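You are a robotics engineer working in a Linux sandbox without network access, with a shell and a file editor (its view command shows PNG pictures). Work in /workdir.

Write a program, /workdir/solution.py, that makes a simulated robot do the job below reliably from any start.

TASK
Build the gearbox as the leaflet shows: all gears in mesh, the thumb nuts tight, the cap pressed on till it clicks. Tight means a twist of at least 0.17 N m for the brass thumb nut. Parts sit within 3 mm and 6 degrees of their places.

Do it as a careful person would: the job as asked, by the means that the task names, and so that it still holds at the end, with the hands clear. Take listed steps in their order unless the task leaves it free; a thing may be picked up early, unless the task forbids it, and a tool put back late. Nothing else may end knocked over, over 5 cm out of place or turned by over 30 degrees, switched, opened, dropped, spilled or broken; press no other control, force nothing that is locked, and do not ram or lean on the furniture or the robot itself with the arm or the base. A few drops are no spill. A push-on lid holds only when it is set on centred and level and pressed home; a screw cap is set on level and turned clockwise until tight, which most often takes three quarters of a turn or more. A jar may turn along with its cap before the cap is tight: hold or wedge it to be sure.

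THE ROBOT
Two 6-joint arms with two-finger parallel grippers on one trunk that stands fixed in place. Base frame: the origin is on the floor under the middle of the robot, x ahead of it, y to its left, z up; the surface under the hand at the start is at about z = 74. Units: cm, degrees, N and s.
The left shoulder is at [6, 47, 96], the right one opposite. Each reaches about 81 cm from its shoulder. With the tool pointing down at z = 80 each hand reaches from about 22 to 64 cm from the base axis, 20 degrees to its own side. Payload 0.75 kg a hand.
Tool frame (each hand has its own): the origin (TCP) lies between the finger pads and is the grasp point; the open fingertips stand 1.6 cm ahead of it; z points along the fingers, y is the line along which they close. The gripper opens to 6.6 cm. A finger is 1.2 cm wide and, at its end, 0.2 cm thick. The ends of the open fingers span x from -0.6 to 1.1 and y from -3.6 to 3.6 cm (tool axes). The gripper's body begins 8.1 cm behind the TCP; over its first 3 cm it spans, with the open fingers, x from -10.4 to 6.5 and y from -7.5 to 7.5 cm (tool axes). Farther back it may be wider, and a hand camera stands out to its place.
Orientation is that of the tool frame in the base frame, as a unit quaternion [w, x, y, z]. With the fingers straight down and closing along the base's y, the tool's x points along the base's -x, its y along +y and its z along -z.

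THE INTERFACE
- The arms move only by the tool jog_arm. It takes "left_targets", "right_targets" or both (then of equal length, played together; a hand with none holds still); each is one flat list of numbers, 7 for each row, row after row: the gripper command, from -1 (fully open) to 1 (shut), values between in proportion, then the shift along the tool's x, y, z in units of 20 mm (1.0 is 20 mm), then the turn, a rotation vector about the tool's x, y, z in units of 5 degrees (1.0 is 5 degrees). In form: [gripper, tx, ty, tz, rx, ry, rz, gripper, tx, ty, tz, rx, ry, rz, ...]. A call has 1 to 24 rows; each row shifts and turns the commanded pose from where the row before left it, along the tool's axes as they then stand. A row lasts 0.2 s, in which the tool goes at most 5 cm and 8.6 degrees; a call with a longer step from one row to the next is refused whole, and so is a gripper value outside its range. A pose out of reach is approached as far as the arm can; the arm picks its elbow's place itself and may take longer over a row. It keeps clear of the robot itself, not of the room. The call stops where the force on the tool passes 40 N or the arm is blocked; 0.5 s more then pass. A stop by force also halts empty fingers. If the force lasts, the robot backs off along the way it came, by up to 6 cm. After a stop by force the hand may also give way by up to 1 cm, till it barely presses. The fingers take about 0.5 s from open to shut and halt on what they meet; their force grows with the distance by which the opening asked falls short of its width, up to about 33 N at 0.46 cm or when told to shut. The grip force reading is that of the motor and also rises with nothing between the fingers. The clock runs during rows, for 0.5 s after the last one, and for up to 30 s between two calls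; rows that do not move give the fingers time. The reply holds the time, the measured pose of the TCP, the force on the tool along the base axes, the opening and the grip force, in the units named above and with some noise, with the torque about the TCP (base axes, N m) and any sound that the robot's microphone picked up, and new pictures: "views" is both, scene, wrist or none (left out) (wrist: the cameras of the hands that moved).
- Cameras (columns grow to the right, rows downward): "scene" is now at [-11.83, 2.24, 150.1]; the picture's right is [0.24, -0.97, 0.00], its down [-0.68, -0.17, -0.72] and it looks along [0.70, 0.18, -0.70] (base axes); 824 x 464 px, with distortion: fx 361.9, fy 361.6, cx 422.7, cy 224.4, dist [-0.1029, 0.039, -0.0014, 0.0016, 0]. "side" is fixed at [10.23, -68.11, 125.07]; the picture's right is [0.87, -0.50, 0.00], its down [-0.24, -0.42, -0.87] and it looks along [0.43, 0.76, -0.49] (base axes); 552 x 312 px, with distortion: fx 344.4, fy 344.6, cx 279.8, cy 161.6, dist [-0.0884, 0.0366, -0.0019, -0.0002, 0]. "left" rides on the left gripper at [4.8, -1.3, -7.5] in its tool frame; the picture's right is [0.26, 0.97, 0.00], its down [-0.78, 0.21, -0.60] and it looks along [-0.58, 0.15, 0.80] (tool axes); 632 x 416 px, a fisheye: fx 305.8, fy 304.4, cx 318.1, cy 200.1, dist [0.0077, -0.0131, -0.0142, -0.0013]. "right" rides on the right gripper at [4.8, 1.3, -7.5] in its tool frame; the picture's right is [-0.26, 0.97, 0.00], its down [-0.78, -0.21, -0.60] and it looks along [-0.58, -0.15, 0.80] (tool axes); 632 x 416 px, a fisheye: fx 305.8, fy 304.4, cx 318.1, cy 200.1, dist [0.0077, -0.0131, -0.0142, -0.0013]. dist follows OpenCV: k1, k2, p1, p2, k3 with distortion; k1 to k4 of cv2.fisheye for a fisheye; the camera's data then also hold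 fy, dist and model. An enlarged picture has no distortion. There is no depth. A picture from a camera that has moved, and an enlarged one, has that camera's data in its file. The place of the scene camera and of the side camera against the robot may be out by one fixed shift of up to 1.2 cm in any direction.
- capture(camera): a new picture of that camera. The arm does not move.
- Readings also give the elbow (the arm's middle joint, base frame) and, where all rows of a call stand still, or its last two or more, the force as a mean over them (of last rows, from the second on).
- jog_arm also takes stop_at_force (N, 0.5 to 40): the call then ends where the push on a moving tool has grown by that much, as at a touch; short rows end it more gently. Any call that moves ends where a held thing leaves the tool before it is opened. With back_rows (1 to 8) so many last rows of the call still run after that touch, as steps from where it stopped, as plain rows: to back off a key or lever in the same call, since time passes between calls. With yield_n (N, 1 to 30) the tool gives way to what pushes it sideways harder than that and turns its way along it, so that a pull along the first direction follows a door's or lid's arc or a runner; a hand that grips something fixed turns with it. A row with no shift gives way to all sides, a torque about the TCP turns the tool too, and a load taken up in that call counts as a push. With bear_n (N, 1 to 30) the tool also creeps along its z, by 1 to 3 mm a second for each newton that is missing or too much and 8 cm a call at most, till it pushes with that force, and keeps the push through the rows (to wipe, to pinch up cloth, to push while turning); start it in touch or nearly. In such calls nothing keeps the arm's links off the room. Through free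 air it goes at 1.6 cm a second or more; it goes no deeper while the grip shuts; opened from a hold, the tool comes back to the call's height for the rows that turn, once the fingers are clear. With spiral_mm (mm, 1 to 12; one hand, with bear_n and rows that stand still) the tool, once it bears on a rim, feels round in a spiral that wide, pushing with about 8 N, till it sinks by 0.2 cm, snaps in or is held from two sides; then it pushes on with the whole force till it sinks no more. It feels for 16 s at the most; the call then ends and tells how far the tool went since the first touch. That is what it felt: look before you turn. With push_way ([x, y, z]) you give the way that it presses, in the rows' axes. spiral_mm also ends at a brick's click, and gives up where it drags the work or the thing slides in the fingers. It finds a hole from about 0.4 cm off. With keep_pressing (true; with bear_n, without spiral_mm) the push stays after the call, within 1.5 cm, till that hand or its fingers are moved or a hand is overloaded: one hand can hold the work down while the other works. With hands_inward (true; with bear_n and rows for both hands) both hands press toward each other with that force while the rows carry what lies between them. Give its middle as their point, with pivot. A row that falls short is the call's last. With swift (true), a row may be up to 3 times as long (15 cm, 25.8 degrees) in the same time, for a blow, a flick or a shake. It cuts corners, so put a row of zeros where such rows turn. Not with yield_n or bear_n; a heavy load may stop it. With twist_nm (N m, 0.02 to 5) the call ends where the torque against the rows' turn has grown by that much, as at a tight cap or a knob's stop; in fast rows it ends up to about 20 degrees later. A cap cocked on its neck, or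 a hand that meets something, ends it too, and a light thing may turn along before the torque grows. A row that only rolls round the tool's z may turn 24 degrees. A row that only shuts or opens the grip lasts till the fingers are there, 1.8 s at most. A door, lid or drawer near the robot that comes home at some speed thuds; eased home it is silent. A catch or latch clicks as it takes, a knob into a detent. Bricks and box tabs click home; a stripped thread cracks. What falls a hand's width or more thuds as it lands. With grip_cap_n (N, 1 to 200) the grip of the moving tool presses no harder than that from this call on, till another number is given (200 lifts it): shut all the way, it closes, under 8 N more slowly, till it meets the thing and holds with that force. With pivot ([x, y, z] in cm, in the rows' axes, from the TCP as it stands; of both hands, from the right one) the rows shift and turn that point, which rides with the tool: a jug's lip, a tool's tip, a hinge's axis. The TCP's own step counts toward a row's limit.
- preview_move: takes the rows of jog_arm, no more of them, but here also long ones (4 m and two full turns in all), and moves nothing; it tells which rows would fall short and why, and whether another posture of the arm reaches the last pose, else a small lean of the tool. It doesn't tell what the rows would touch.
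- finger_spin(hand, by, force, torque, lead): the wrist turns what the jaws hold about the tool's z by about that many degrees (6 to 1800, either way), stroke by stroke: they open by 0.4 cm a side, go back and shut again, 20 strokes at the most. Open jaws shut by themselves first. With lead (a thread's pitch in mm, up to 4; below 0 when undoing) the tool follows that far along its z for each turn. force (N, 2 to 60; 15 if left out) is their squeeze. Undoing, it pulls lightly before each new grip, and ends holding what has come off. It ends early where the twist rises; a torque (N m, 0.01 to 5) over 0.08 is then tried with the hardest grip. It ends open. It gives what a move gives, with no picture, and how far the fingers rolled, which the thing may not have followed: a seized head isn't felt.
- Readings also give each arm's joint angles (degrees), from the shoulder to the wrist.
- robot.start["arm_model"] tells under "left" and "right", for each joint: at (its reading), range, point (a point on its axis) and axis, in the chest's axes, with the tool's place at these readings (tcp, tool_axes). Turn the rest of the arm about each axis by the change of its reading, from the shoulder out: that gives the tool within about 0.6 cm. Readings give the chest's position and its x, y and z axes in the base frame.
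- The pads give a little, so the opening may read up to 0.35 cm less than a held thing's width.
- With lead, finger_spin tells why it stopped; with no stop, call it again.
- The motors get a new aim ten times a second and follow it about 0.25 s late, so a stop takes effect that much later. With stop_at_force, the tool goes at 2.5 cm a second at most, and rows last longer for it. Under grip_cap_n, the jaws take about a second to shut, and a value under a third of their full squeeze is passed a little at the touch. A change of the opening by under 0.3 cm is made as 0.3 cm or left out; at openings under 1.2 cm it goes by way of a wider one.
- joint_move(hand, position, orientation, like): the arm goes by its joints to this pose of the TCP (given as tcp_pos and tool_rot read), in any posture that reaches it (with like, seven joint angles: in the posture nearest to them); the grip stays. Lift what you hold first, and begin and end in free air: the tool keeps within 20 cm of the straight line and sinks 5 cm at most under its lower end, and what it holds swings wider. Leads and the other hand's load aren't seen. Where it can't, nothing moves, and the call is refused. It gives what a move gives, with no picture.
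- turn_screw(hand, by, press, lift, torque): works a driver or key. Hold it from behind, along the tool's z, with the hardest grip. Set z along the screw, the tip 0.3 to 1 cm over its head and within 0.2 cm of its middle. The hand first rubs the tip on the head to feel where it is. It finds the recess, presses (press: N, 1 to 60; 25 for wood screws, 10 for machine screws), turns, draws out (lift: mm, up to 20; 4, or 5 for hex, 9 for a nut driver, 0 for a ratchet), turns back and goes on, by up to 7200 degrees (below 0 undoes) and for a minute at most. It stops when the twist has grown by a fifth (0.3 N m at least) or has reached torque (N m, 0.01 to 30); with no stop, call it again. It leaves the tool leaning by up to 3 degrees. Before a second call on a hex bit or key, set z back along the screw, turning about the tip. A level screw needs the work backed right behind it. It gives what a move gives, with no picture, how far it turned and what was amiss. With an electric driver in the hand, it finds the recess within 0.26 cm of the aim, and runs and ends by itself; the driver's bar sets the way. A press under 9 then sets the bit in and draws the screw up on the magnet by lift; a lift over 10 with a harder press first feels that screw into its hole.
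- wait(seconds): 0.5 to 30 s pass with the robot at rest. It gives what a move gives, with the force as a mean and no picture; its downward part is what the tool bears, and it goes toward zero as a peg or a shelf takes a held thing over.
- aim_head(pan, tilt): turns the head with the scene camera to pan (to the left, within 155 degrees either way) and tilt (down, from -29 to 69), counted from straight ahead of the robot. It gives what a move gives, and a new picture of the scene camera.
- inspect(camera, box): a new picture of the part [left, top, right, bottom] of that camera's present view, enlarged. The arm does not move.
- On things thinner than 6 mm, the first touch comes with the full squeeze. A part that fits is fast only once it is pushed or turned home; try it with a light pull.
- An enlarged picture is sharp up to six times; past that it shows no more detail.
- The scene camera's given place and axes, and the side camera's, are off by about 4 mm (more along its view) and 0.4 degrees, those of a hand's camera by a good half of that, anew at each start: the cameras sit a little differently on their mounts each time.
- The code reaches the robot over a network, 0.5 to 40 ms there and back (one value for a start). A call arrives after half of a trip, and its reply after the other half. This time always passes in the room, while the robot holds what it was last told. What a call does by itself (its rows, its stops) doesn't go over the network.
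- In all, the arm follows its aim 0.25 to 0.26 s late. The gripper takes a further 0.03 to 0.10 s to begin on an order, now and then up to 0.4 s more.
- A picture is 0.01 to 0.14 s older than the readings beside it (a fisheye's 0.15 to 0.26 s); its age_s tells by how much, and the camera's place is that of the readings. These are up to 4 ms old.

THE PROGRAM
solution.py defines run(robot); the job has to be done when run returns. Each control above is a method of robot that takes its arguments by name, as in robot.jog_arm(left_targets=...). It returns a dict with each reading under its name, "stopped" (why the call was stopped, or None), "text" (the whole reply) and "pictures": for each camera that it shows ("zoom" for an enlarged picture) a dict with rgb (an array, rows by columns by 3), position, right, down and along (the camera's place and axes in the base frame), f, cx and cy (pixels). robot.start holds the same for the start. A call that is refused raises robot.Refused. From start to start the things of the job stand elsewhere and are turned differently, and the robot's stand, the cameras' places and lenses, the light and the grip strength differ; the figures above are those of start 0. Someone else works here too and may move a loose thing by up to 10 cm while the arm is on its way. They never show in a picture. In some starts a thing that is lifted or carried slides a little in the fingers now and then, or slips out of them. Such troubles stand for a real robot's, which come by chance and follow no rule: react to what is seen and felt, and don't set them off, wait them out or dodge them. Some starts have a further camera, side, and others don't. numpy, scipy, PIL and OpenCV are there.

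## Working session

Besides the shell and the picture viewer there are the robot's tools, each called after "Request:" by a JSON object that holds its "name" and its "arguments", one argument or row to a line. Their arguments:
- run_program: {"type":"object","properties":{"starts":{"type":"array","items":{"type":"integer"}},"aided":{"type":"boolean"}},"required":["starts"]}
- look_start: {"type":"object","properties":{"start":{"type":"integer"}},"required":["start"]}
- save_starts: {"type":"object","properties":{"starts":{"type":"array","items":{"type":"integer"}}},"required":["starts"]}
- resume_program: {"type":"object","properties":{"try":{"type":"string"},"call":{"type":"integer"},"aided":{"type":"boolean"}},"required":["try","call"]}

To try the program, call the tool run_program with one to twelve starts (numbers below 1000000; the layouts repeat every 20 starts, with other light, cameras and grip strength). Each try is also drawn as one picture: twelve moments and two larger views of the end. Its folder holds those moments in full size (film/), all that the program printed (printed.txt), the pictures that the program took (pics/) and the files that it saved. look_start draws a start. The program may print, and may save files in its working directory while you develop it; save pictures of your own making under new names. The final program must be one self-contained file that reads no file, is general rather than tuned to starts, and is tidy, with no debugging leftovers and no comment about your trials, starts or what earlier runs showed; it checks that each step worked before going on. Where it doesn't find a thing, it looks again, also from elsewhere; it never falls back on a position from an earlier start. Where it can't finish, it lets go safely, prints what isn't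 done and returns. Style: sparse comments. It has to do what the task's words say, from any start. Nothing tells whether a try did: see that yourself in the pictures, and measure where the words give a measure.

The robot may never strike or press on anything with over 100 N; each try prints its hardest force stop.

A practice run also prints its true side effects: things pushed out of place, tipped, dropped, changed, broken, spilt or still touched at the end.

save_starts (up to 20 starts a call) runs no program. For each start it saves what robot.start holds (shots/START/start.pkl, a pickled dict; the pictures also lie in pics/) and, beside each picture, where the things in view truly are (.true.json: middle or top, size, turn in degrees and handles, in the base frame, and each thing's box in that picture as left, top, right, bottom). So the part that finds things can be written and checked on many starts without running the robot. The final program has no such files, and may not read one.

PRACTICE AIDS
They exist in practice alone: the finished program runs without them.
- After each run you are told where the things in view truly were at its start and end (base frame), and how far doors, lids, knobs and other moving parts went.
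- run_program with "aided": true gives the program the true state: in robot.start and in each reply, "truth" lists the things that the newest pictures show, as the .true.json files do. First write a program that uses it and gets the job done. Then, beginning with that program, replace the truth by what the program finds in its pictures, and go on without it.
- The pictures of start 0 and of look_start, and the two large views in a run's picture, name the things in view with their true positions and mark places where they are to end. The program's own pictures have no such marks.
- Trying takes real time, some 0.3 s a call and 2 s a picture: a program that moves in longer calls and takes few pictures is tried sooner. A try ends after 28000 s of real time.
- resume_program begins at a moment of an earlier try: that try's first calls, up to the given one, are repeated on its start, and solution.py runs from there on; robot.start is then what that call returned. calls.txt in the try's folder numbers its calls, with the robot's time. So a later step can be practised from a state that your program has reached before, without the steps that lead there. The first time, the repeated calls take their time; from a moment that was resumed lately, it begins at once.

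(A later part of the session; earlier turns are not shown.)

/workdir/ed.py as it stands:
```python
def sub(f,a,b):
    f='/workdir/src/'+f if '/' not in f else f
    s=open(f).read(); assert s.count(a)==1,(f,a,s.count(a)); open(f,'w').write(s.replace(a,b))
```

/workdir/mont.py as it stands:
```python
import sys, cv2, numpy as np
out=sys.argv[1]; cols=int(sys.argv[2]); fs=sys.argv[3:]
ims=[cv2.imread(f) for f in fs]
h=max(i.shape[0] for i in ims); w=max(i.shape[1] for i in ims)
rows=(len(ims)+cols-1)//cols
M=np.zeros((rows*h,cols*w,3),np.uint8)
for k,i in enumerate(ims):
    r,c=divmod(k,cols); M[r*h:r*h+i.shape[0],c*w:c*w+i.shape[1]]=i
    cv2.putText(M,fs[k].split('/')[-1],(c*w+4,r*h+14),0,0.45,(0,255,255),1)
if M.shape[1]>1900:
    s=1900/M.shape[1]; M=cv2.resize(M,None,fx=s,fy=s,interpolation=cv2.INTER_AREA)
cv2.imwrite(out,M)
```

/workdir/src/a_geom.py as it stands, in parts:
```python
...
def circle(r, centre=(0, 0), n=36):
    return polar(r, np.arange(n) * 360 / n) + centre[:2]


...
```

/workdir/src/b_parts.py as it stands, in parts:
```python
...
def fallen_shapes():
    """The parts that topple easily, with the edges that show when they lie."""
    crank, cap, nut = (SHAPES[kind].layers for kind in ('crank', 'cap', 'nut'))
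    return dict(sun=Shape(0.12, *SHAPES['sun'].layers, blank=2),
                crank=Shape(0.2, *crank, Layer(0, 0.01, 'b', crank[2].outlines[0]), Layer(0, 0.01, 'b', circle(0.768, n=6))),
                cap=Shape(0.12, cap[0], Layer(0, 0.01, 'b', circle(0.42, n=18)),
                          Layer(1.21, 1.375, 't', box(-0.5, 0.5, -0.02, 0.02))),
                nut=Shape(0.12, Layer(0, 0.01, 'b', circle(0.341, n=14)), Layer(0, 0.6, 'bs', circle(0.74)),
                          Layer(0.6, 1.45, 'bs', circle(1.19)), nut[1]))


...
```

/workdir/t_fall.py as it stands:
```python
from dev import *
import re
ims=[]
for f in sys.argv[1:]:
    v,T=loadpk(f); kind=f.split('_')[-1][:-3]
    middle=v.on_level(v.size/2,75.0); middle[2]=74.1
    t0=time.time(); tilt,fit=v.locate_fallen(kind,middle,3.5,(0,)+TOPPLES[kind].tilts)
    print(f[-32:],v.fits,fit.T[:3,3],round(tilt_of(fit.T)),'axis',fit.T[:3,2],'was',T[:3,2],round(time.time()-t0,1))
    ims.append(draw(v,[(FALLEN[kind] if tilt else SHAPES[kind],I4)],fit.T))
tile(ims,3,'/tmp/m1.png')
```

```bash
cd /workdir; for s in 101 103 108 114; do echo "######## $s"; grep -E "=====|fallen|TRUE|TURN|SETBACK|UPRIGHT|FAILED|CRASH|STOPPED" runs/056_start$s/log.txt | cut -c1-170 | head -90; done
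```

```text
######## 101
48 52 ===== nut
63 75 SETBACK a held thing left the tool
79 94  fallen nut {0: 0.68, 52: 0.36, 90: 0.31, 180: 0.36} [ 43.53 -31.98  74.2 ] 0.45
79 94   TRUE brass thumb nut [42.8, -31.9, 74.8] -18.0 tilt 0
80 97 UPRIGHT
80 97   TRUE brass thumb nut [42.8, -31.9, 74.8] -18.0 tilt 0
80 97 ===== sun
97 119 SETBACK a held thing left the tool
113 140  fallen sun {0: 0.75, 105: 0.25} [30.04  6.5  74.21] 0.23
113 140   TRUE sun gear [29.3, 6.7, 77.6] -79.0 tilt 0
114 144 UPRIGHT
114 144   TRUE sun gear [29.3, 6.7, 77.6] -79.0 tilt 0
114 144 ===== crank
125 159 SETBACK a held thing left the tool
141 183  fallen crank {0: 0.53, -90: 0.18, 90: 0.21} [43.    6.81 74.21] 0.44
141 183   TRUE hand crank [42.1, 4.7, 75.7] -93.0 tilt 0
142 187 UPRIGHT
142 187   TRUE hand crank [42.1, 4.7, 75.7] -93.0 tilt 0
142 187 ===== nut
158 208 SETBACK a held thing left the tool
174 230  fallen nut {0: 0.32, 52: 0.31, 90: 0.26, 180: 0.43} [ 46.32 -32.02  75.8 ] 178.62
174 230   TRUE brass thumb nut [45.6, -31.9, 74.8] -64.0 tilt 180
174 230 TURN nut 180 cost 28.69 right yaw -90 lean -35 to 45.0 [ 50.07 -38.35  76.42] [51.38 47.11 54.11] [ 46.29  69.17 134.  ]
177 239  fallen nut {180: 0.48} [ 46.36 -32.06  75.82] 179.08
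177 239   TRUE brass thumb nut [45.6, -31.9, 74.8] -64.0 tilt 180
201 273  fallen nut {0: 0.25, 52: 0.25, 90: 0.71, 180: 0.2} [ 50.1  -38.76  75.41] 90.28
201 273   TRUE brass thumb nut [49.2, -37.9, 75.2] -168.0 tilt 90
201 273 TURN nut 90 cost 5.3 right yaw 281.62 lean 45 to 35.0 [ 50.57 -39.64  76.09] [ 45.49  70.16 134.3 ] [25.07 82.14 37.68]
205 282  fallen nut {90: 0.69} [ 50.09 -38.77  75.3 ] 89.5
205 282   TRUE brass thumb nut [49.2, -37.9, 75.2] -168.0 tilt 90
229 310  fallen nut {0: 0.7, 52: 0.35, 90: 0.36, 180: 0.34} [ 50.11 -39.12  74.15] 1.01
229 310   TRUE brass thumb nut [49.4, -39.0, 74.8] -88.0 tilt 0
230 312 UPRIGHT
230 312   TRUE brass thumb nut [49.4, -39.0, 74.8] -88.0 tilt 0
230 312 ===== cap
242 330 SETBACK a held thing left the tool
258 355  fallen cap {0: 0.2, 90: 0.75, 180: 0.22} [35.08  5.61 75.13] 90.04
258 355   TRUE shaft cap [34.5, 6.3, 75.0] 154.0 tilt 90
258 355 TURN cap 90 cost 6.36 left yaw 244.23 lean 45 to 35.0 [36.75  9.51 75.74] [ 62.55  51.26 123.81] [35.63 69.37 54.06]
261 360  fallen cap {90: 0.71} [35.1   5.52 75.17] 90.08
261 360   TRUE shaft cap [34.5, 6.3, 75.0] 154.0 tilt 90
284 395  fallen cap {0: 0.78, 90: 0.23, 180: 0.69} [36.3   9.11 74.28] 0.43
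284 395   TRUE shaft cap [35.5, 9.3, 74.7] -29.0 tilt 180
285 398 UPRIGHT
285 398   TRUE shaft cap [35.5, 9.3, 74.7] -29.0 tilt 180
285 398 ===== crank
297 412 SETBACK a held thing left the tool
313 436  fallen crank {0: 0.18, -90: 0.49, 90: 0.14} [40.89  4.22 75.45] 89.58
313 436   TRUE hand crank [42.4, 2.9, 75.1] -70.0 tilt 89
313 436 TURN crank -90 cost 31.07 right yaw 19.79 lean 15 to 45.0 [ 49.48 -22.09  77.41] [ 9.89 56.58 38.22] [ 42.86  78.78 126.63]
317 446  fallen crank {-90: 0.44} [40.97  4.4  75.32] 87.48
317 446   TRUE hand crank [42.4, 2.9, 75.1] -70.0 tilt 89
332 458 SETBACK the fingers do not get down
347 480  fallen crank {0: 0.18, -90: 0.51, 90: 0.34} [41.    4.28 75.26] 86.73
347 480   TRUE hand crank [42.4, 2.9, 75.1] -70.0 tilt 89
347 480 TURN crank -90 cost 32.09 right yaw 18.86 lean 15 to 45.0 [ 48.84 -23.69  77.41] [10.1  56.96 39.22] [ 51.58  64.07 125.63]
351 490  fallen crank {-90: 0.44} [40.89  4.32 75.42] 88.69
351 490   TRUE hand crank [42.4, 2.9, 75.1] -70.0 tilt 89
367 503 SETBACK the fingers do not get down
382 525  fallen crank {0: 0.21, -90: 0.49, 90: 0.14} [40.87  4.21 75.46] 89.59
382 525   TRUE hand crank [42.4, 2.9, 75.1] -70.0 tilt 89
382 525 TURN crank -90 cost 34.54 right yaw 19.87 lean 15 to 45.0 [ 49.86 -22.71  77.41] [ 9.88 56.53 38.16] [ 51.06  65.06 123.46]
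386 535  fallen crank {-90: 0.49} [40.86  4.28 75.51] 89.07
386 535   TRUE hand crank [42.4, 2.9, 75.1] -70.0 tilt 89
402 548 SETBACK the fingers do not get down
417 570  fallen crank {0: 0.19, -90: 0.51, 90: 0.17} [40.99  4.29 75.28] 86.77
417 570   TRUE hand crank [42.4, 2.9, 75.1] -70.0 tilt 89
417 570 TURN crank -90 cost 35.95 right yaw 18.88 lean 25 to 45.0 [ 48.87 -23.73  77.16] [21.85 42.72 50.45] [ 51.76  63.81 125.82]
421 580  fallen crank {-90: 0.48} [40.88  4.28 75.47] 88.59
421 580   TRUE hand crank [42.4, 2.9, 75.1] -70.0 tilt 89
439 594 SETBACK the fingers do not get down
454 618  fallen crank {0: 0.18, -90: 0.49, 90: 0.15} [40.88  4.23 75.47] 89.58
454 618   TRUE hand crank [42.4, 2.9, 75.1] -70.0 tilt 89
454 618 TURN crank -90 cost 37.46 right yaw 19.87 lean 15 to 45.0 [ 49.48 -22.1   77.41] [ 9.88 56.58 38.15] [ 42.96  78.59 126.58]
458 629  fallen crank {-90: 0.46} [40.88  4.31 75.48] 88.61
458 629   TRUE hand crank [42.4, 2.9, 75.1] -70.0 tilt 89
479 645 SETBACK the fingers do not get down
494 669  fallen crank {0: 0.21, -90: 0.47, 90: 0.16} [40.88  4.23 75.47] 89.51
494 669   TRUE hand crank [42.4, 2.9, 75.1] -70.0 tilt 89
494 669 TURN crank -90 cost 39.22 right yaw 19.85 lean 25 to 45.0 [ 47.71 -25.55  77.16] [21.53 42.14 49.32] [ 55.21  59.39 128.36]
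498 680  fallen crank {-90: 0.52} [40.87  4.27 75.5 ] 88.99
498 680   TRUE hand crank [42.4, 2.9, 75.1] -70.0 tilt 89
517 695 SETBACK the fingers do not get down
532 718  fallen crank {0: 0.21, -90: 0.5, 90: 0.15} [41.01  4.3  75.28] 86.84
532 718   TRUE hand crank [42.4, 2.9, 75.1] -70.0 tilt 89
532 718 TURN crank -90 cost 39.77 right yaw 18.92 lean 15 to 45.0 [ 48.84 -23.69  77.41] [10.07 57.02 39.14] [ 51.64  63.99 125.61]
536 728  fallen crank {-90: 0.46} [40.9   4.31 75.46] 88.73
536 728   TRUE hand crank [42.4, 2.9, 75.1] -70.0 tilt 89
554 742 SETBACK the fingers do not get down
569 764  fallen crank {0: 0.2, -90: 0.5, 90: 0.14} [40.99  4.28 75.28] 86.85
######## 103
48 51 ===== nut
64 77 SETBACK a held thing left the tool
80 101  fallen nut {0: 0.29, 52: 0.3, 90: 0.25, 180: 0.46} [31.72 -2.73 75.94] 178.63
80 101   TRUE brass thumb nut [31.5, -2.6, 74.8] -119.0 tilt 180
80 101 TURN nut 180 cost 32.86 right yaw -30 lean -35 to 45.0 [37.3  -9.19 76.55] [36.3  70.27 59.49] [ 41.48  79.82 129.57]
83 111  fallen nut {180: 0.44} [31.79 -2.65 75.96] 179.46
83 111   TRUE brass thumb nut [31.5, -2.6, 74.8] -119.0 tilt 180
108 145  fallen nut {0: 0.28, 52: 0.26, 90: 0.68, 180: 0.22} [37.52 -9.55 75.51] 89.97
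108 145   TRUE brass thumb nut [36.7, -9.0, 75.2] 59.0 tilt 90
108 145 TURN nut 90 cost 9.38 right yaw 329.03 lean 45 to 35.0 [28.74 -0.44 76.22] [ 49.09  67.37 127.17] [38.28 66.56 63.2 ]
112 155  fallen nut {90: 0.69} [37.54 -9.49 75.44] 89.75
112 155   TRUE brass thumb nut [36.7, -9.0, 75.2] 59.0 tilt 90
136 182  fallen nut {0: 0.68, 52: 0.32, 90: 0.28, 180: 0.35} [28.33 -0.07 74.32] 0.21
136 182   TRUE brass thumb nut [28.1, 0.0, 74.8] 49.0 tilt 0
136 182 UPRIGHT
136 182   TRUE brass thumb nut [28.1, 0.0, 74.8] 49.0 tilt 0
136 182 ===== sun
155 207 SETBACK a held thing left the tool
171 228  fallen sun {0: 0.1, 105: 0.7} [33.03 -1.48 76.67] 105.21
171 228   TRUE sun gear [34.2, -4.6, 75.4] -143.0 tilt 105
171 228 TURN sun 105 cost 13.11 right yaw -67.19 lean -35 to 45.0 [35.07  2.13 78.63] [50.77 43.69 73.7 ] [ 52.03  62.5  108.61]
174 237  fallen sun {105: 0.67} [33.09 -1.44 76.71] 105.47
174 237   TRUE sun gear [34.2, -4.6, 75.4] -143.0 tilt 105
194 262  fallen sun {0: 0.6, 105: 0.26} [33.9   2.33 74.32] 0.02
194 262   TRUE sun gear [33.7, 2.4, 77.6] -141.0 tilt 0
194 262 UPRIGHT
194 262   TRUE sun gear [33.7, 2.4, 77.6] -141.0 tilt 0
194 262 ===== crank
212 287 SETBACK a held thing left the tool
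228 310  fallen crank {0: 0.21, -90: 0.48, 90: 0.8} [34.65 19.38 75.78] 89.05
228 310   TRUE hand crank [35.3, 16.8, 75.1] -37.0 tilt 89
228 310 TURN crank 90 cost 9.03 left yaw -126.33 lean -35 to 45.0 [40.31 19.43 77.7 ] [34.12 68.98 47.71] [ 42.66  73.75 135.5 ]
231 316  fallen crank {90: 0.64} [34.62 19.33 75.59] 89.24
231 316   TRUE hand crank [35.3, 16.8, 75.1] -37.0 tilt 89
252 341  fallen crank {0: 0.73, -90: 0.39, 90: 0.3} [36.76 23.13 74.33] 0.45
252 341   TRUE hand crank [38.0, 21.5, 75.7] -49.0 tilt 0
253 344 UPRIGHT
253 344   TRUE hand crank [38.0, 21.5, 75.7] -49.0 tilt 0
253 344 ===== nut
271 366 SETBACK a held thing left the tool
287 388  fallen nut {0: 0.23, 52: 0.3, 90: 0.69, 180: 0.22} [36.31 -8.57 75.53] 89.81
287 388   TRUE brass thumb nut [35.8, -7.7, 75.2] -157.0 tilt 90
287 388 TURN nut 90 cost 12.48 right yaw 113.24 lean -25 to 45.0 [36.41 -4.31 76.55] [19.8  79.45 45.45] [ 44.9   76.55 122.27]
290 394  fallen nut {90: 0.75} [36.31 -8.54 75.53] 90.86
290 394   TRUE brass thumb nut [35.8, -7.7, 75.2] -157.0 tilt 90
310 421  fallen nut {0: 0.68, 52: 0.33, 90: 0.3, 180: 0.31} [36.11 -3.99 74.39] 0.38
310 421   TRUE brass thumb nut [35.9, -3.9, 74.8] -151.0 tilt 0
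311 423 UPRIGHT
311 423   TRUE brass thumb nut [35.9, -3.9, 74.8] -151.0 tilt 0
311 423 ===== cap
327 443 SETBACK a held thing left the tool
343 467  fallen cap {0: 0.32, 90: 0.6, 180: 0.22} [36.56 -0.51 75.22] 89.82
343 467   TRUE shaft cap [36.1, -1.1, 75.0] 157.0 tilt 90
343 467 TURN cap 90 cost 14.45 right yaw 66.98 lean 25 to 35.0 [40.56 -8.74 76.12] [12.64 24.35 22.75] [40.77 61.39 65.28]
346 471  fallen cap {90: 0.69} [36.56 -0.52 75.19] 89.59
346 471   TRUE shaft cap [36.1, -1.1, 75.0] 157.0 tilt 90
367 501  fallen cap {0: 0.81, 90: 0.27, 180: 0.67} [39.82 -7.85 74.26] 0.31
367 501   TRUE shaft cap [39.6, -7.8, 74.7] -9.0 tilt 0
368 505 UPRIGHT
368 505   TRUE shaft cap [39.6, -7.8, 74.7] -9.0 tilt 0
368 505 ===== crank
386 528 SETBACK a held thing left the tool
402 548  fallen crank {0: 0.73, -90: 0.17, 90: 0.17} [36.79 19.63 74.3 ] 0.26
402 548   TRUE hand crank [38.5, 20.8, 75.7] 30.0 tilt 0
403 553 UPRIGHT
403 553   TRUE hand crank [38.5, 20.8, 75.7] 30.0 tilt 0
403 553 ===== nut
415 572 SETBACK a held thing left the tool
431 594  fallen nut {0: 0.35, 52: 0.31, 90: 0.26, 180: 0.46} [ 40.46 -13.38  75.97] 179.05
431 594   TRUE brass thumb nut [36.0, -10.3, 81.1] 33.0 tilt 22
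431 594 TURN nut 180 cost 33.65 right yaw -60 lean -35 to 45.0 [ 36.17 -10.31  76.55] [44.08 55.53 60.57] [ 58.93  55.45 127.77]
434 602  fallen nut {180: 0.48} [ 40.59 -13.38  76.  ] 179.16
434 602   TRUE brass thumb nut [36.0, -10.3, 81.1] 33.0 tilt 22
457 633  fallen nut {0: 0.25, 52: 0.23, 90: 0.72, 180: 0.2} [ 36.05 -11.02  75.51] 89.71
457 633   TRUE brass thumb nut [35.4, -10.3, 75.2] 36.0 tilt 90
457 633   TRUE brass thumb nut [35.9, -3.9, 74.8] -151.0 tilt 0
457 633 TURN nut 90 cost 10.34 right yaw 126.55 lean -35 to 45.0 [40.06 -0.55 76.47] [31.44 75.69 48.2 ] [ 67.95  38.26 107.22]
460 639  fallen nut {90: 0.7} [ 36.04 -10.99  75.51] 90.2
460 639   TRUE brass thumb nut [35.4, -10.3, 75.2] 36.0 tilt 90
481 664  fallen nut {0: 0.59, 52: 0.53, 90: 0.32, 180: 0.27} [40.17 -0.29 74.39] 0.19
481 664   TRUE brass thumb nut [40.0, -0.2, 74.8] 76.0 tilt 0
481 664   TRUE brass thumb nut [35.9, -3.9, 74.8] -151.0 tilt 0
482 667 UPRIGHT
482 667   TRUE brass thumb nut [40.0, -0.2, 74.8] 76.0 tilt 0
482 667   TRUE brass thumb nut [35.9, -3.9, 74.8] -151.0 tilt 0
######## 108
48 49 ===== nut
63 72 SETBACK a held thing left the tool
79 93  fallen nut {0: 0.33, 52: 0.33, 90: 0.3, 180: 0.45} [ 47.73 -12.91  75.7 ] 179.1
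79 93   TRUE brass thumb nut [48.0, -12.8, 74.8] -1.0 tilt 180
79 93   TRUE brass thumb nut [44.2, -14.5, 74.8] -169.0 tilt 0
79 93 TURN nut 180 cost 55.48 right yaw 360 lean 35 to 35.0 [41.55 -8.5  76.02] [55.57 31.54 94.26] [34.42 75.61 59.47]
82 100  fallen nut {180: 0.57} [ 47.75 -12.86  75.64] 178.94
82 100   TRUE brass thumb nut [48.0, -12.8, 74.8] -1.0 tilt 180
82 100   TRUE brass thumb nut [44.2, -14.5, 74.8] -169.0 tilt 0
89 108   STOPPED jog_arm stopped in row 7 (right hand): the held thing left the tool; the commanded pose is now the measured one
92 111 SETBACK stopped in row 7 (right hand): the held thing left the tool; the commanded pose is now the measured one
107 132  fallen nut {0: 0.21, 52: 0.22, 90: 0.76, 180: 0.25} [ 47.85 -13.02  75.2 ] 90.14
107 132   TRUE brass thumb nut [47.3, -13.3, 75.2] -63.0 tilt 90
107 132   TRUE brass thumb nut [44.2, -14.5, 74.8] -169.0 tilt 0
107 132 TURN nut 90 cost 32.49 right yaw 27.12 lean 25 to 35.0 [44.34 -7.58 76.04] [16.59 21.82 28.69] [39.   65.68 70.7 ]
110 137  fallen nut {90: 0.66} [ 47.87 -13.    75.22] 90.02
110 137   TRUE brass thumb nut [47.3, -13.3, 75.2] -63.0 tilt 90
110 137   TRUE brass thumb nut [44.2, -14.5, 74.8] -169.0 tilt 0
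132 167  fallen nut {0: 0.68, 52: 0.36, 90: 0.28, 180: 0.29} [44.57 -7.4  74.08] 0.92
132 167   TRUE brass thumb nut [44.8, -7.4, 74.8] -6.0 tilt 0
133 170 UPRIGHT
133 170   TRUE brass thumb nut [44.8, -7.4, 74.8] -6.0 tilt 0
133 170 ===== sun
150 192 SETBACK a held thing left the tool
166 212  fallen sun {0: 0.15, 105: 0.86} [36.12 31.47 76.32] 105.26
166 212   TRUE sun gear [32.7, 32.0, 75.4] 89.0 tilt 105
166 212 TURN sun 105 cost 41.86 left yaw 351.83 lean 15 to 35.0 [40.22 28.55 78.01] [26.71 13.91 49.96] [52.52 46.19 51.75]
169 216  fallen sun {105: 0.78} [36.15 31.44 76.29] 104.99
169 216   TRUE sun gear [32.7, 32.0, 75.4] 89.0 tilt 105
191 247  fallen sun {0: 0.14, 105: 0.68} [40.15 30.24 76.24] 104.45
191 247   TRUE sun gear [40.5, 26.9, 75.4] -171.0 tilt 104
191 247 TURN sun 105 cost 31.41 left yaw -84.93 lean -35 to 45.0 [42.6  27.15 78.34] [23.78 76.31 31.5 ] [ 44.16  70.47 137.47]
194 252  fallen sun {105: 0.68} [40.12 30.2  76.2 ] 104.2
194 252   TRUE sun gear [40.5, 26.9, 75.4] -171.0 tilt 104
216 281  fallen sun {0: 0.24, 105: 0.21} [40.2  29.13 76.38] 104.17
216 281   TRUE sun gear [42.1, 25.2, 77.6] -71.0 tilt 0
216 281 SETBACK the sun is not where it was
231 303  fallen sun {0: 0.74, 105: 0.28} [42.04 25.07 74.02] 0.16
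231 303   TRUE sun gear [42.1, 25.2, 77.6] -71.0 tilt 0
232 305 UPRIGHT
232 305   TRUE sun gear [42.1, 25.2, 77.6] -71.0 tilt 0
232 305 ===== crank
246 322   STOPPED jog_arm stopped in row 5 (left hand): the held thing left the tool; the commanded pose is now the measured one
246 322 FAILED stopped in row 5 (left hand): the held thing left the tool; the commanded pose is now the measured one
259 332 ===== nut
276 361 SETBACK a held thing left the tool
292 383  fallen nut {0: 0.66, 52: 0.51, 90: 0.32, 180: 0.29} [44.58 -7.38 74.1 ] 0.14
292 383   TRUE brass thumb nut [44.8, -7.4, 74.8] -6.0 tilt 0
293 385 UPRIGHT
293 385   TRUE brass thumb nut [44.8, -7.4, 74.8] -6.0 tilt 0
293 385 ===== cap
311 409 SETBACK a held thing left the tool
327 433  fallen cap {0: 0.82, 90: 0.3, 180: 0.71} [54.89 12.62 74.17] 0.17
327 433   TRUE shaft cap [55.0, 12.7, 74.7] 134.0 tilt 180
328 435 UPRIGHT
328 435   TRUE shaft cap [55.0, 12.7, 74.7] 134.0 tilt 180
328 435 ===== crank
347 454 SETBACK a held thing left the tool
363 476  fallen crank {0: 0.74, -90: 0.16, 90: 0.19} [45.73 20.78 74.02] 0.29
363 476   TRUE hand crank [45.3, 18.7, 75.7] -103.0 tilt 0
364 480 UPRIGHT
364 480   TRUE hand crank [45.3, 18.7, 75.7] -103.0 tilt 0
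364 480 ===== nut
367 486 FAILED the nut is not where it was
######## 114
48 52 ===== nut
64 79 SETBACK a held thing left the tool
80 101  fallen nut {0: 0.7, 52: 0.34, 90: 0.29, 180: 0.35} [30.41 -3.19 74.31] 0.7
80 101   TRUE brass thumb nut [30.2, -3.6, 74.8] -178.0 tilt 0
81 104 UPRIGHT
81 104   TRUE brass thumb nut [30.2, -3.6, 74.8] -178.0 tilt 0
81 104 ===== sun
93 122 SETBACK a held thing left the tool
106 132 SETBACK no sun is to be seen
115 141 SETBACK no sun is to be seen
124 150 SETBACK no sun is to be seen
133 159 SETBACK no sun is to be seen
142 168 SETBACK no sun is to be seen
151 178 SETBACK no sun is to be seen
160 187 SETBACK no sun is to be seen
169 196 SETBACK no sun is to be seen
178 206 SETBACK no sun is to be seen
178 206 FAILED it failed again and again
187 216 ===== crank
210 246 FAILED the fingers do not get down
222 255 ===== nut
225 267 FAILED the nut is not where it was
237 276 ===== cap
252 300 SETBACK a held thing left the tool
268 322  fallen cap {0: 0.76, 90: 0.25, 180: 0.67} [41.5  -0.63 74.37] 0.43
268 322   TRUE shaft cap [41.3, -0.9, 74.7] 11.0 tilt 180
268 322 UPRIGHT
268 322   TRUE shaft cap [41.3, -0.9, 74.7] 11.0 tilt 180
268 322 ===== crank
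295 346 FAILED the fingers do not get down
307 356 ===== nut
310 369 FAILED the nut is not where it was
```

```bash
cd /workdir; grep -E "=====|fallen|TRUE|TURN|SETBACK|UPRIGHT|FAILED|CRASH|STOPPED|cand|survey" runs/056_start101/log.txt | tail -42 | cut -c1-250; sed -n '/^313 /,/^332 /p' runs/056_start101/log.txt | cut -c1-150; python3 mont.py /tmp/m1.png 3 runs/056_start101/s/0284_fallen_cap.jpg runs/056_start108/s/0327_fallen_cap.jpg runs/056_start101/s/0258_fallen_cap.jpg runs/056_start101/s/0261_fallen_cap.jpg runs/056_start101/s/0313_fallen_crank.jpg runs/056_start101/s/0317_fallen_crank.jpg
```

```text
760 1022 SETBACK no nut is to be seen
769 1031   cand sun [30.25  6.75] 0.42 0.73 {105: 0.55} [26.97  6.16 76.5 ]
769 1031   cand sun [ 44.5 -20. ] 0.38 0.18 {105: 0.39} [ 39.79 -19.26  76.5 ]
769 1031   cand sun [ 54.25 -33.25] 0.25 0.17 {105: 0.47} [ 52.96 -30.24  76.46]
769 1031   cand sun [53.75 40.25] 0.21 0.22 {105: 0.44} [50.97 39.34 76.43]
769 1031   cand crank [35.5 41.5] 0.49 0.33 {-90: 0.31, 90: 0.33} [38.78 45.64 75.5 ]
769 1031   cand crank [42.   2.5] 0.3 0.32 {-90: 0.69, 90: 0.6} [40.86  4.3  75.39]
769 1031   cand cap [36. 24.] 0.43 0.32 {90: 0.4, 180: 0.28} [36.37 24.97 75.17]
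769 1031   cand cap [34.5  26.75] 0.3 0.28 {90: 0.42, 180: 0.28} [36.4  25.15 75.17]
769 1031   cand cap [36.5   9.25] 0.27 0.73 {90: 0.44, 180: 0.72} [36.25  9.25 75.5 ]
769 1031   cand nut [ 44.5  -19.75] 0.54 0.6 {52: 0.55, 90: 0.54, 180: 0.44} [ 45.04 -20.51  74.76]
769 1031   cand nut [ 67.   -48.25] 0.35 0.28 {52: 0.4, 90: 0.51, 180: 0.28} [ 65.93 -46.19  75.36]
769 1031   cand nut [ 63.   -50.75] 0.31 0.26 {52: 0.46, 90: 0.45, 180: 0.24} [ 62.49 -49.87  74.78]
769 1031   cand nut [53.   41.25] 0.27 0.34 {52: 0.42, 90: 0.52, 180: 0.29} [53.55 40.82 75.26]
769 1031   cand nut [ 57.   -53.25] 0.2 0.19 {52: 0.5, 90: 0.27, 180: 0.25} [ 58.18 -52.33  74.75]
769 1031   cand nut [ 47.   -48.75] 0.17 0.2 {52: 0.43, 90: 0.33, 180: 0.22} [ 45.61 -47.57  74.74]
769 1031   cand nut [ 63.5 -46. ] 0.15 0.24 {52: 0.41, 90: 0.56, 180: 0.29} [ 64.9  -45.5   75.45]
769 1031   cand nut [ 61.75 -40.75] 0.12 0.27 {52: 0.58, 90: 0.36, 180: 0.29} [ 62.18 -40.91  74.68]
769 1031   cand nut [ 61.  -44.5] 0.11 0.26 {52: 0.28, 90: 0.48, 180: 0.27} [ 60.12 -43.18  75.24]
769 1031 survey [('ring', [52.6, 16.6]), ('cover', [54.3, -29.9]), ('sun', [29.9, 6.7]), ('crank', [40.9, 4.3]), ('planet', [38.3, -7.3]), ('planet', [31.0, -6.4]), ('planet', [32.5, 1.2]), ('bearing', [35.8, -16.6]), ('bearing', [35.3, -21.9]), ('be
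773 1045  fallen nut {0: 0.11, 52: 0.16, 90: 0.16, 180: 0.09} [ 63.81 -41.53  75.29] 92.55
773 1045 SETBACK the nut is not where it was
773 1045 FAILED it failed again and again
785 1056   cand sun [30.25  6.75] 0.42 0.73 {105: 0.56} [26.98  6.26 76.49]
785 1056   cand sun [ 44.5 -20. ] 0.38 0.17 {105: 0.4} [ 39.79 -19.27  76.5 ]
785 1056   cand sun [ 54.25 -33.25] 0.25 0.17 {105: 0.47} [ 52.96 -30.22  76.45]
785 1056   cand sun [53.75 40.25] 0.21 0.22 {105: 0.45} [50.98 39.34 76.43]
785 1056   cand crank [35.5 41.5] 0.49 0.34 {-90: 0.32, 90: 0.32} [38.78 45.63 75.49]
785 1056   cand crank [42.   2.5] 0.3 0.31 {-90: 0.69, 90: 0.6} [40.86  4.3  75.39]
785 1056   cand cap [36. 24.] 0.43 0.31 {90: 0.39, 180: 0.28} [36.38 24.97 75.17]
785 1056   cand cap [34.5  26.75] 0.31 0.28 {90: 0.4, 180: 0.29} [36.39 25.15 75.16]
785 1056   cand cap [36.5   9.25] 0.25 0.74 {90: 0.44, 180: 0.72} [36.25  9.25 75.51]
785 1056   cand nut [ 44.5  -19.75] 0.54 0.61 {52: 0.55, 90: 0.55, 180: 0.42} [ 44.79 -20.64  74.74]
785 1056   cand nut [ 67.   -48.25] 0.36 0.29 {52: 0.41, 90: 0.54, 180: 0.3} [ 65.82 -46.11  75.27]
785 1056   cand nut [ 63.   -50.75] 0.31 0.27 {52: 0.48, 90: 0.47, 180: 0.26} [ 62.46 -49.89  74.76]
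785 1056   cand nut [53.   41.25] 0.27 0.35 {52: 0.48, 90: 0.52, 180: 0.3} [53.57 40.84 75.29]
785 1056   cand nut [ 57.   -53.25] 0.22 0.24 {52: 0.52, 90: 0.29, 180: 0.26} [ 58.21 -52.38  74.7 ]
785 1056   cand nut [ 54.25 -32.5 ] 0.17 0.26 {52: 0.34, 90: 0.39, 180: 0.27} [ 53.6  -33.32  75.35]
785 1056   cand nut [ 47.   -48.75] 0.15 0.2 {52: 0.42, 90: 0.32, 180: 0.25} [ 45.6  -47.58  74.74]
785 1056   cand nut [ 61.75 -40.75] 0.12 0.29 {52: 0.57, 90: 0.34, 180: 0.3} [ 62.15 -40.85  74.68]
785 1056   cand nut [ 63.75 -46.25] 0.12 0.23 {52: 0.44, 90: 0.55, 180: 0.29} [ 64.72 -45.37  75.32]
785 1056 survey [('ring', [52.6, 16.6]), ('cover', [54.3, -29.9]), ('sun', [29.9, 6.7]), ('crank', [40.9, 4.3]), ('planet', [38.3, -7.3]), ('planet', [31.0, -6.4]), ('planet', [32.5, 1.2]), ('bearing', [35.8, -16.6]), ('bearing', [35.3, -21.9]), ('be
313 436  fallen crank {0: 0.18, -90: 0.49, 90: 0.14} [40.89  4.22 75.45] 89.58
313 436   TRUE hand crank [42.4, 2.9, 75.1] -70.0 tilt 89
313 436 TURN crank -90 cost 31.07 right yaw 19.79 lean 15 to 45.0 [ 49.48 -22.09  77.41] [ 9.89 56.58 38.22] [ 42.86  78.78 126.63]
313 436  travel left [ 20.  40. 105.] level 84.3
314 441  travel right [44.64  0.29 80.62] level 80.6
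317 446  fallen crank {-90: 0.44} [40.97  4.4  75.32] 87.48
317 446   TRUE hand crank [42.4, 2.9, 75.1] -70.0 tilt 89
318 447    line [ 0.77 -1.06] 17.8
319 448    line [-0.85 -0.04] 17.5
324 452  dip [3.04 2.79 9.22]
326 454    line [-0.78 -1.39] 20.1
327 454    line [-0.31 -0.51] 18.1
332 458  dip [1.25 2.11 8.73]
```

View /tmp/m1.png

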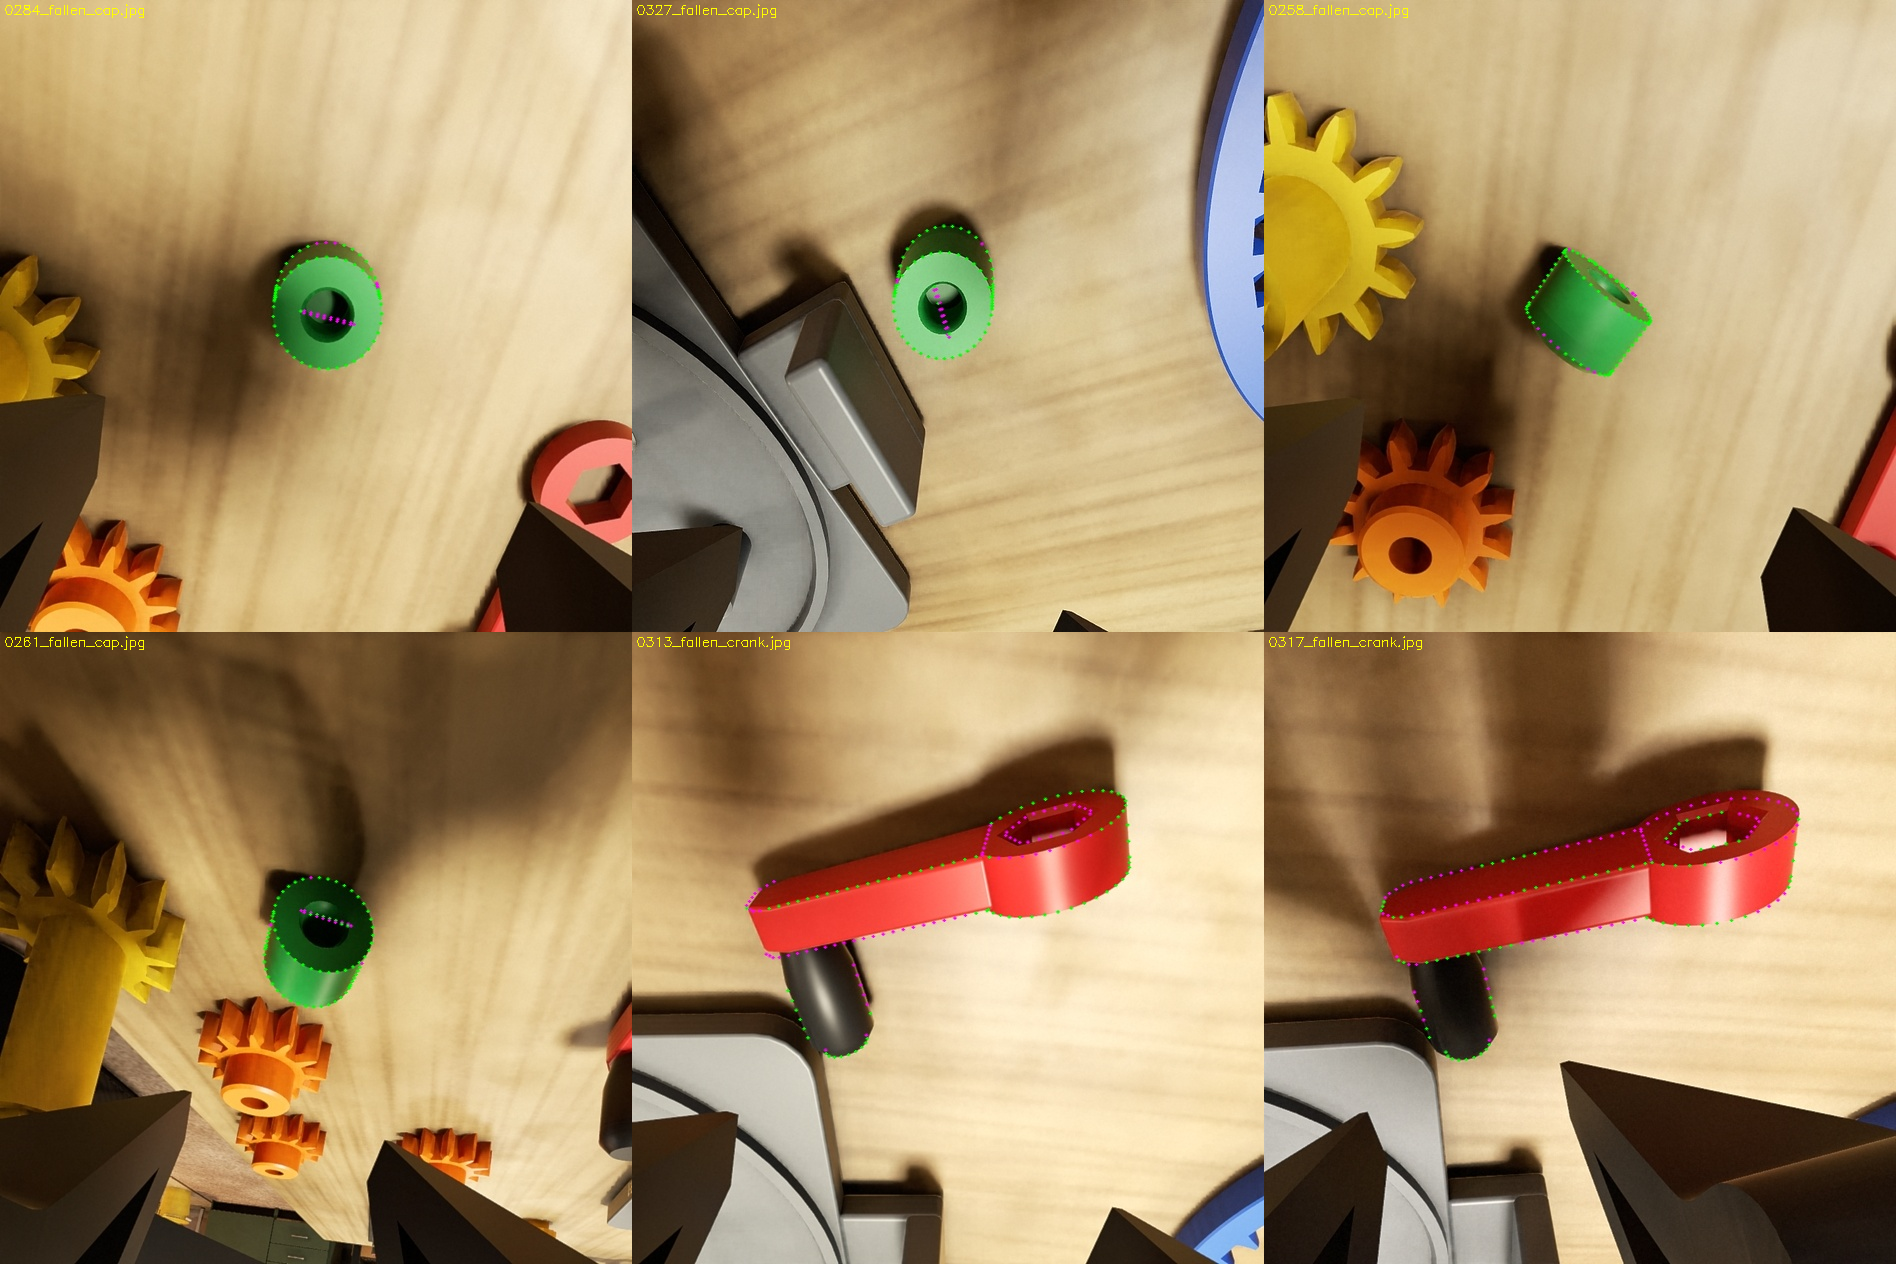

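View /workdir/runs/056_start114/film.png

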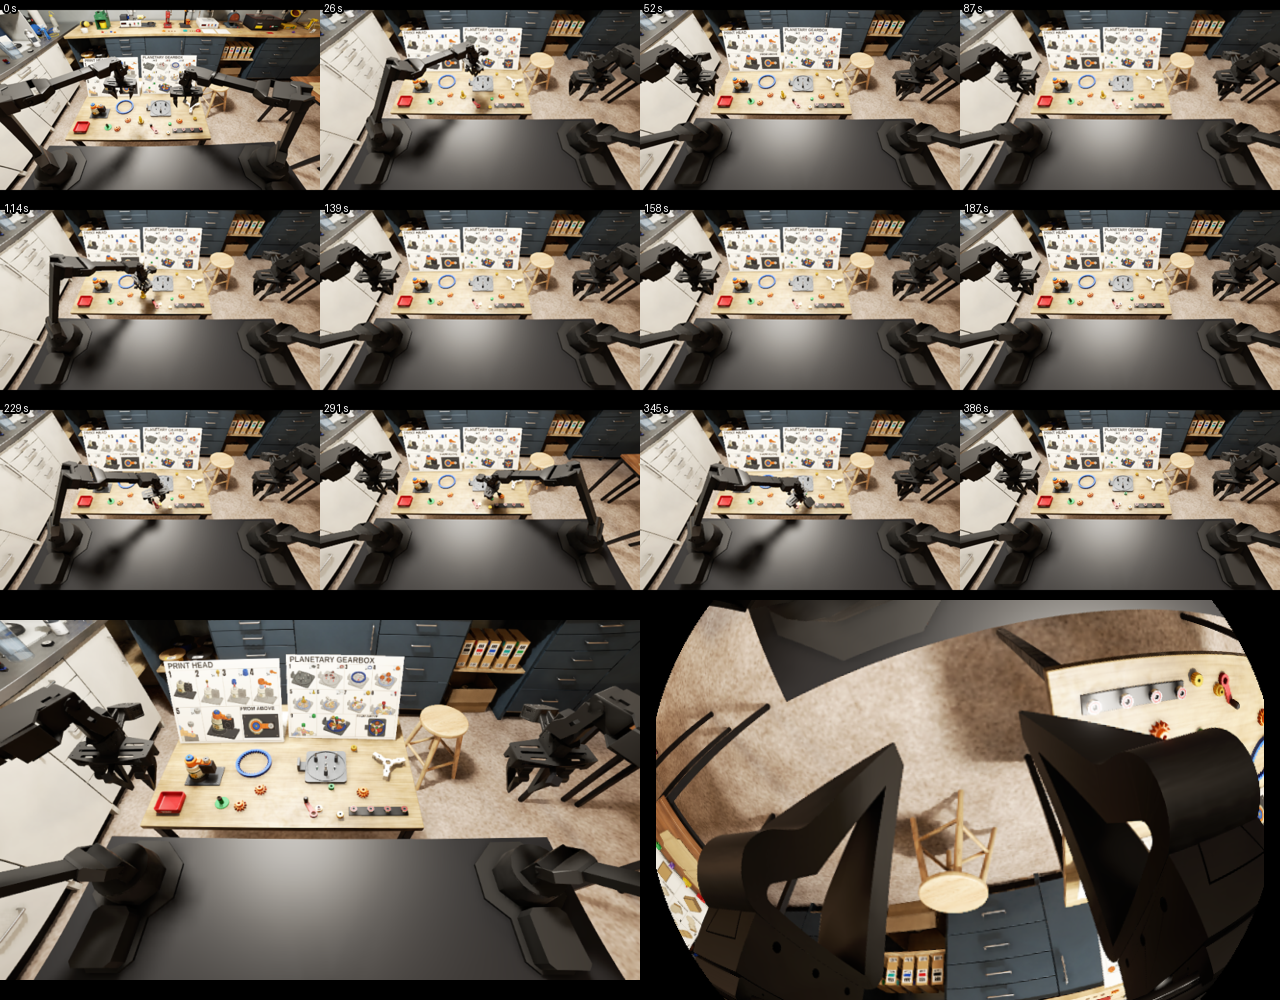

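```bash
cd /workdir; python3 - <<'E'
from ed import sub
sub('b_parts.py',"circle(0.42, n=18)),","circle(0.475, n=40)),")
E
python3 t_fall.py runs/05[56]_start1*/s/*fallen_cap.pk | cut -c1-150; cat runs/056_*/log.txt | grep cand | python3 -c "
import sys,re,ast
rows=set()
for l in sys.stdin:
    m=re.match(r'\d+ \d+\s+cand (\w+) \[(.*?)\] ([\d.]+) ([\d.]+) (\{.*?\})',l)
    k,p,t,u,f=m.groups(); f=ast.literal_eval(f); b=max(f.values()); t=float(t);u=float(u)
    if b>u+.06 and b>.5: rows.add((k,round(b+.5*min(t,.4),2),b,t,u,tuple(round(float(x)) for x in p.split())))
best={}
for r in sorted(rows): best[r[0],r[-1]]=best.get((r[0],r[-1]),[])+[r[1]]
for k,v in sorted(best.items(),key=lambda kv:(kv[0][0],max(kv[1]))): print(k,min(v),max(v))
"
```

```text
55_start102/s/0145_fallen_cap.pk {0: 0.83, 90: 0.3, 180: 0.59} [ 61.42 -14.58  74.02] 0 axis [-0.01  0.    1.  ] was [-0.01  0.    1.  ] 0.3
55_start102/s/0148_fallen_cap.pk {0: 0.82, 90: 0.41, 180: 0.55} [ 61.39 -14.47  74.  ] 0 axis [-0. -0.  1.] was [-0. -0.  1.] 0.3
55_start102/s/0172_fallen_cap.pk {0: 0.37, 90: 0.59, 180: 0.22} [35.71 -5.95 75.1 ] 87 axis [ 0.86 -0.51  0.06] was [-0.87  0.49 -0.  ] 0.3
55_start102/s/0175_fallen_cap.pk {0: 0.39, 90: 0.59, 180: 0.2} [35.69 -5.97 75.07] 89 axis [ 0.88 -0.48  0.02] was [ 0.87 -0.49  0.01] 0.3
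55_start102/s/0199_fallen_cap.pk {0: 0.8, 90: 0.28, 180: 0.57} [36.   -5.95 74.07] 0 axis [-0. -0.  1.] was [-0. -0.  1.] 0.3
55_start102/s/0211_fallen_cap.pk {0: 0.8, 90: 0.27, 180: 0.58} [35.99 -5.93 74.07] 0 axis [-0. -0.  1.] was [-0. -0.  1.] 0.3
55_start105/s/0106_fallen_cap.pk {0: 0.83, 90: 0.26, 180: 0.58} [ 53.94 -10.06  74.14] 0 axis [-0. -0.  1.] was [-0. -0.  1.] 0.3
55_start105/s/0109_fallen_cap.pk {0: 0.85, 90: 0.27, 180: 0.57} [ 53.93 -10.04  74.13] 0 axis [ 0.   -0.01  1.  ] was [ 0.   -0.01  1.  ] 0.3
55_start105/s/0132_fallen_cap.pk {0: 0.35, 90: 0.59, 180: 0.22} [34.07 -5.59 74.93] 91 axis [ 0.85 -0.53 -0.02] was [-0.85  0.53 -0.  ] 0.3
55_start105/s/0135_fallen_cap.pk {0: 0.39, 90: 0.55, 180: 0.28} [34.02 -5.7  75.24] 89 axis [ 0.85 -0.52  0.03] was [ 0.85 -0.52  0.  ] 0.3
55_start105/s/0152_fallen_cap.pk {0: 0.78, 90: 0.27, 180: 0.56} [35.2  -4.73 74.24] 0 axis [-0. -0.  1.] was [-0. -0.  1.] 0.3
55_start105/s/0164_fallen_cap.pk {0: 0.79, 90: 0.32, 180: 0.57} [35.17 -4.71 74.23] 0 axis [-0. -0.  1.] was [-0. -0.  1.] 0.4
56_start101/s/0258_fallen_cap.pk {0: 0.25, 90: 0.79, 180: 0.23} [35.61  6.69 75.13] 90 axis [-0.44 -0.9  -0.  ] was [ 0.43  0.9  -0.  ] 0.4
56_start101/s/0261_fallen_cap.pk {0: 0.21, 90: 0.71, 180: 0.25} [35.1   5.51 75.17] 90 axis [ 0.43  0.9  -0.  ] was [ 0.43  0.9  -0.  ] 0.3
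56_start101/s/0284_fallen_cap.pk {0: 0.79, 90: 0.22, 180: 0.66} [36.3   9.1  74.27] 1 axis [-0.    0.01  1.  ] was [-0.    0.01  1.  ] 0.4
56_start103/s/0343_fallen_cap.pk {0: 0.27, 90: 0.6, 180: 0.22} [36.57 -0.5  75.21] 90 axis [-0.39 -0.92  0.  ] was [-0.39 -0.92  0.  ] 0.3
56_start103/s/0346_fallen_cap.pk {0: 0.3, 90: 0.69, 180: 0.22} [36.56 -0.52 75.18] 90 axis [-0.39 -0.92  0.01] was [-0.39 -0.92  0.01] 0.3
56_start103/s/0367_fallen_cap.pk {0: 0.81, 90: 0.28, 180: 0.55} [39.82 -7.85 74.25] 0 axis [-0.01  0.    1.  ] was [-0.01  0.    1.  ] 0.3
56_start108/s/0327_fallen_cap.pk {0: 0.82, 90: 0.43, 180: 0.7} [54.89 12.62 74.18] 0 axis [-0.  0.  1.] was [-0.  0.  1.] 0.3
56_start114/s/0268_fallen_cap.pk {0: 0.76, 90: 0.3, 180: 0.66} [41.5  -0.63 74.37] 0 axis [0.   0.01 1.  ] was [0.   0.01 1.  ] 0.3
('cap', (36, 6)) 0.84 0.84
('cap', (36, -1)) 0.95 0.95
('crank', (42, 2)) 0.83 0.84
('crank', (36, 18)) 0.88 0.88
('nut', (61, -44)) 0.58 0.6
('nut', (66, -43)) 0.6 0.61
('nut', (63, -46)) 0.6 0.61
('nut', (64, -41)) 0.61 0.62
('nut', (66, -39)) 0.62 0.62
('nut', (61, -46)) 0.61 0.63
('nut', (62, -46)) 0.63 0.63
('nut', (65, -32)) 0.63 0.63
('nut', (64, -46)) 0.61 0.64
('nut', (62, -41)) 0.62 0.64
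('nut', (57, -53)) 0.62 0.65
('nut', (58, 52)) 0.64 0.65
('nut', (62, -32)) 0.64 0.65
('nut', (64, -40)) 0.61 0.66
('nut', (53, 41)) 0.65 0.67
('nut', (63, -32)) 0.64 0.68
('nut', (65, -45)) 0.67 0.68
('nut', (59, -48)) 0.64 0.69
('nut', (50, -36)) 0.67 0.69
('nut', (67, -44)) 0.66 0.7
('nut', (64, -45)) 0.67 0.71
('nut', (48, -44)) 0.66 0.72
('nut', (67, -48)) 0.69 0.72
('nut', (30, -3)) 0.73 0.73
('nut', (46, 28)) 0.75 0.75
('nut', (44, 26)) 0.72 0.76
('nut', (46, -32)) 0.86 0.86
('nut', (40, -13)) 0.89 0.89
('nut', (47, -13)) 0.9 0.9
('nut', (46, -14)) 0.91 0.91
('nut', (36, -8)) 0.94 0.94
('sun', (66, -39)) 0.59 0.6
('sun', (54, 40)) 0.61 0.61
('sun', (36, 32)) 0.74 0.74
('sun', (34, -3)) 0.95 0.95
```

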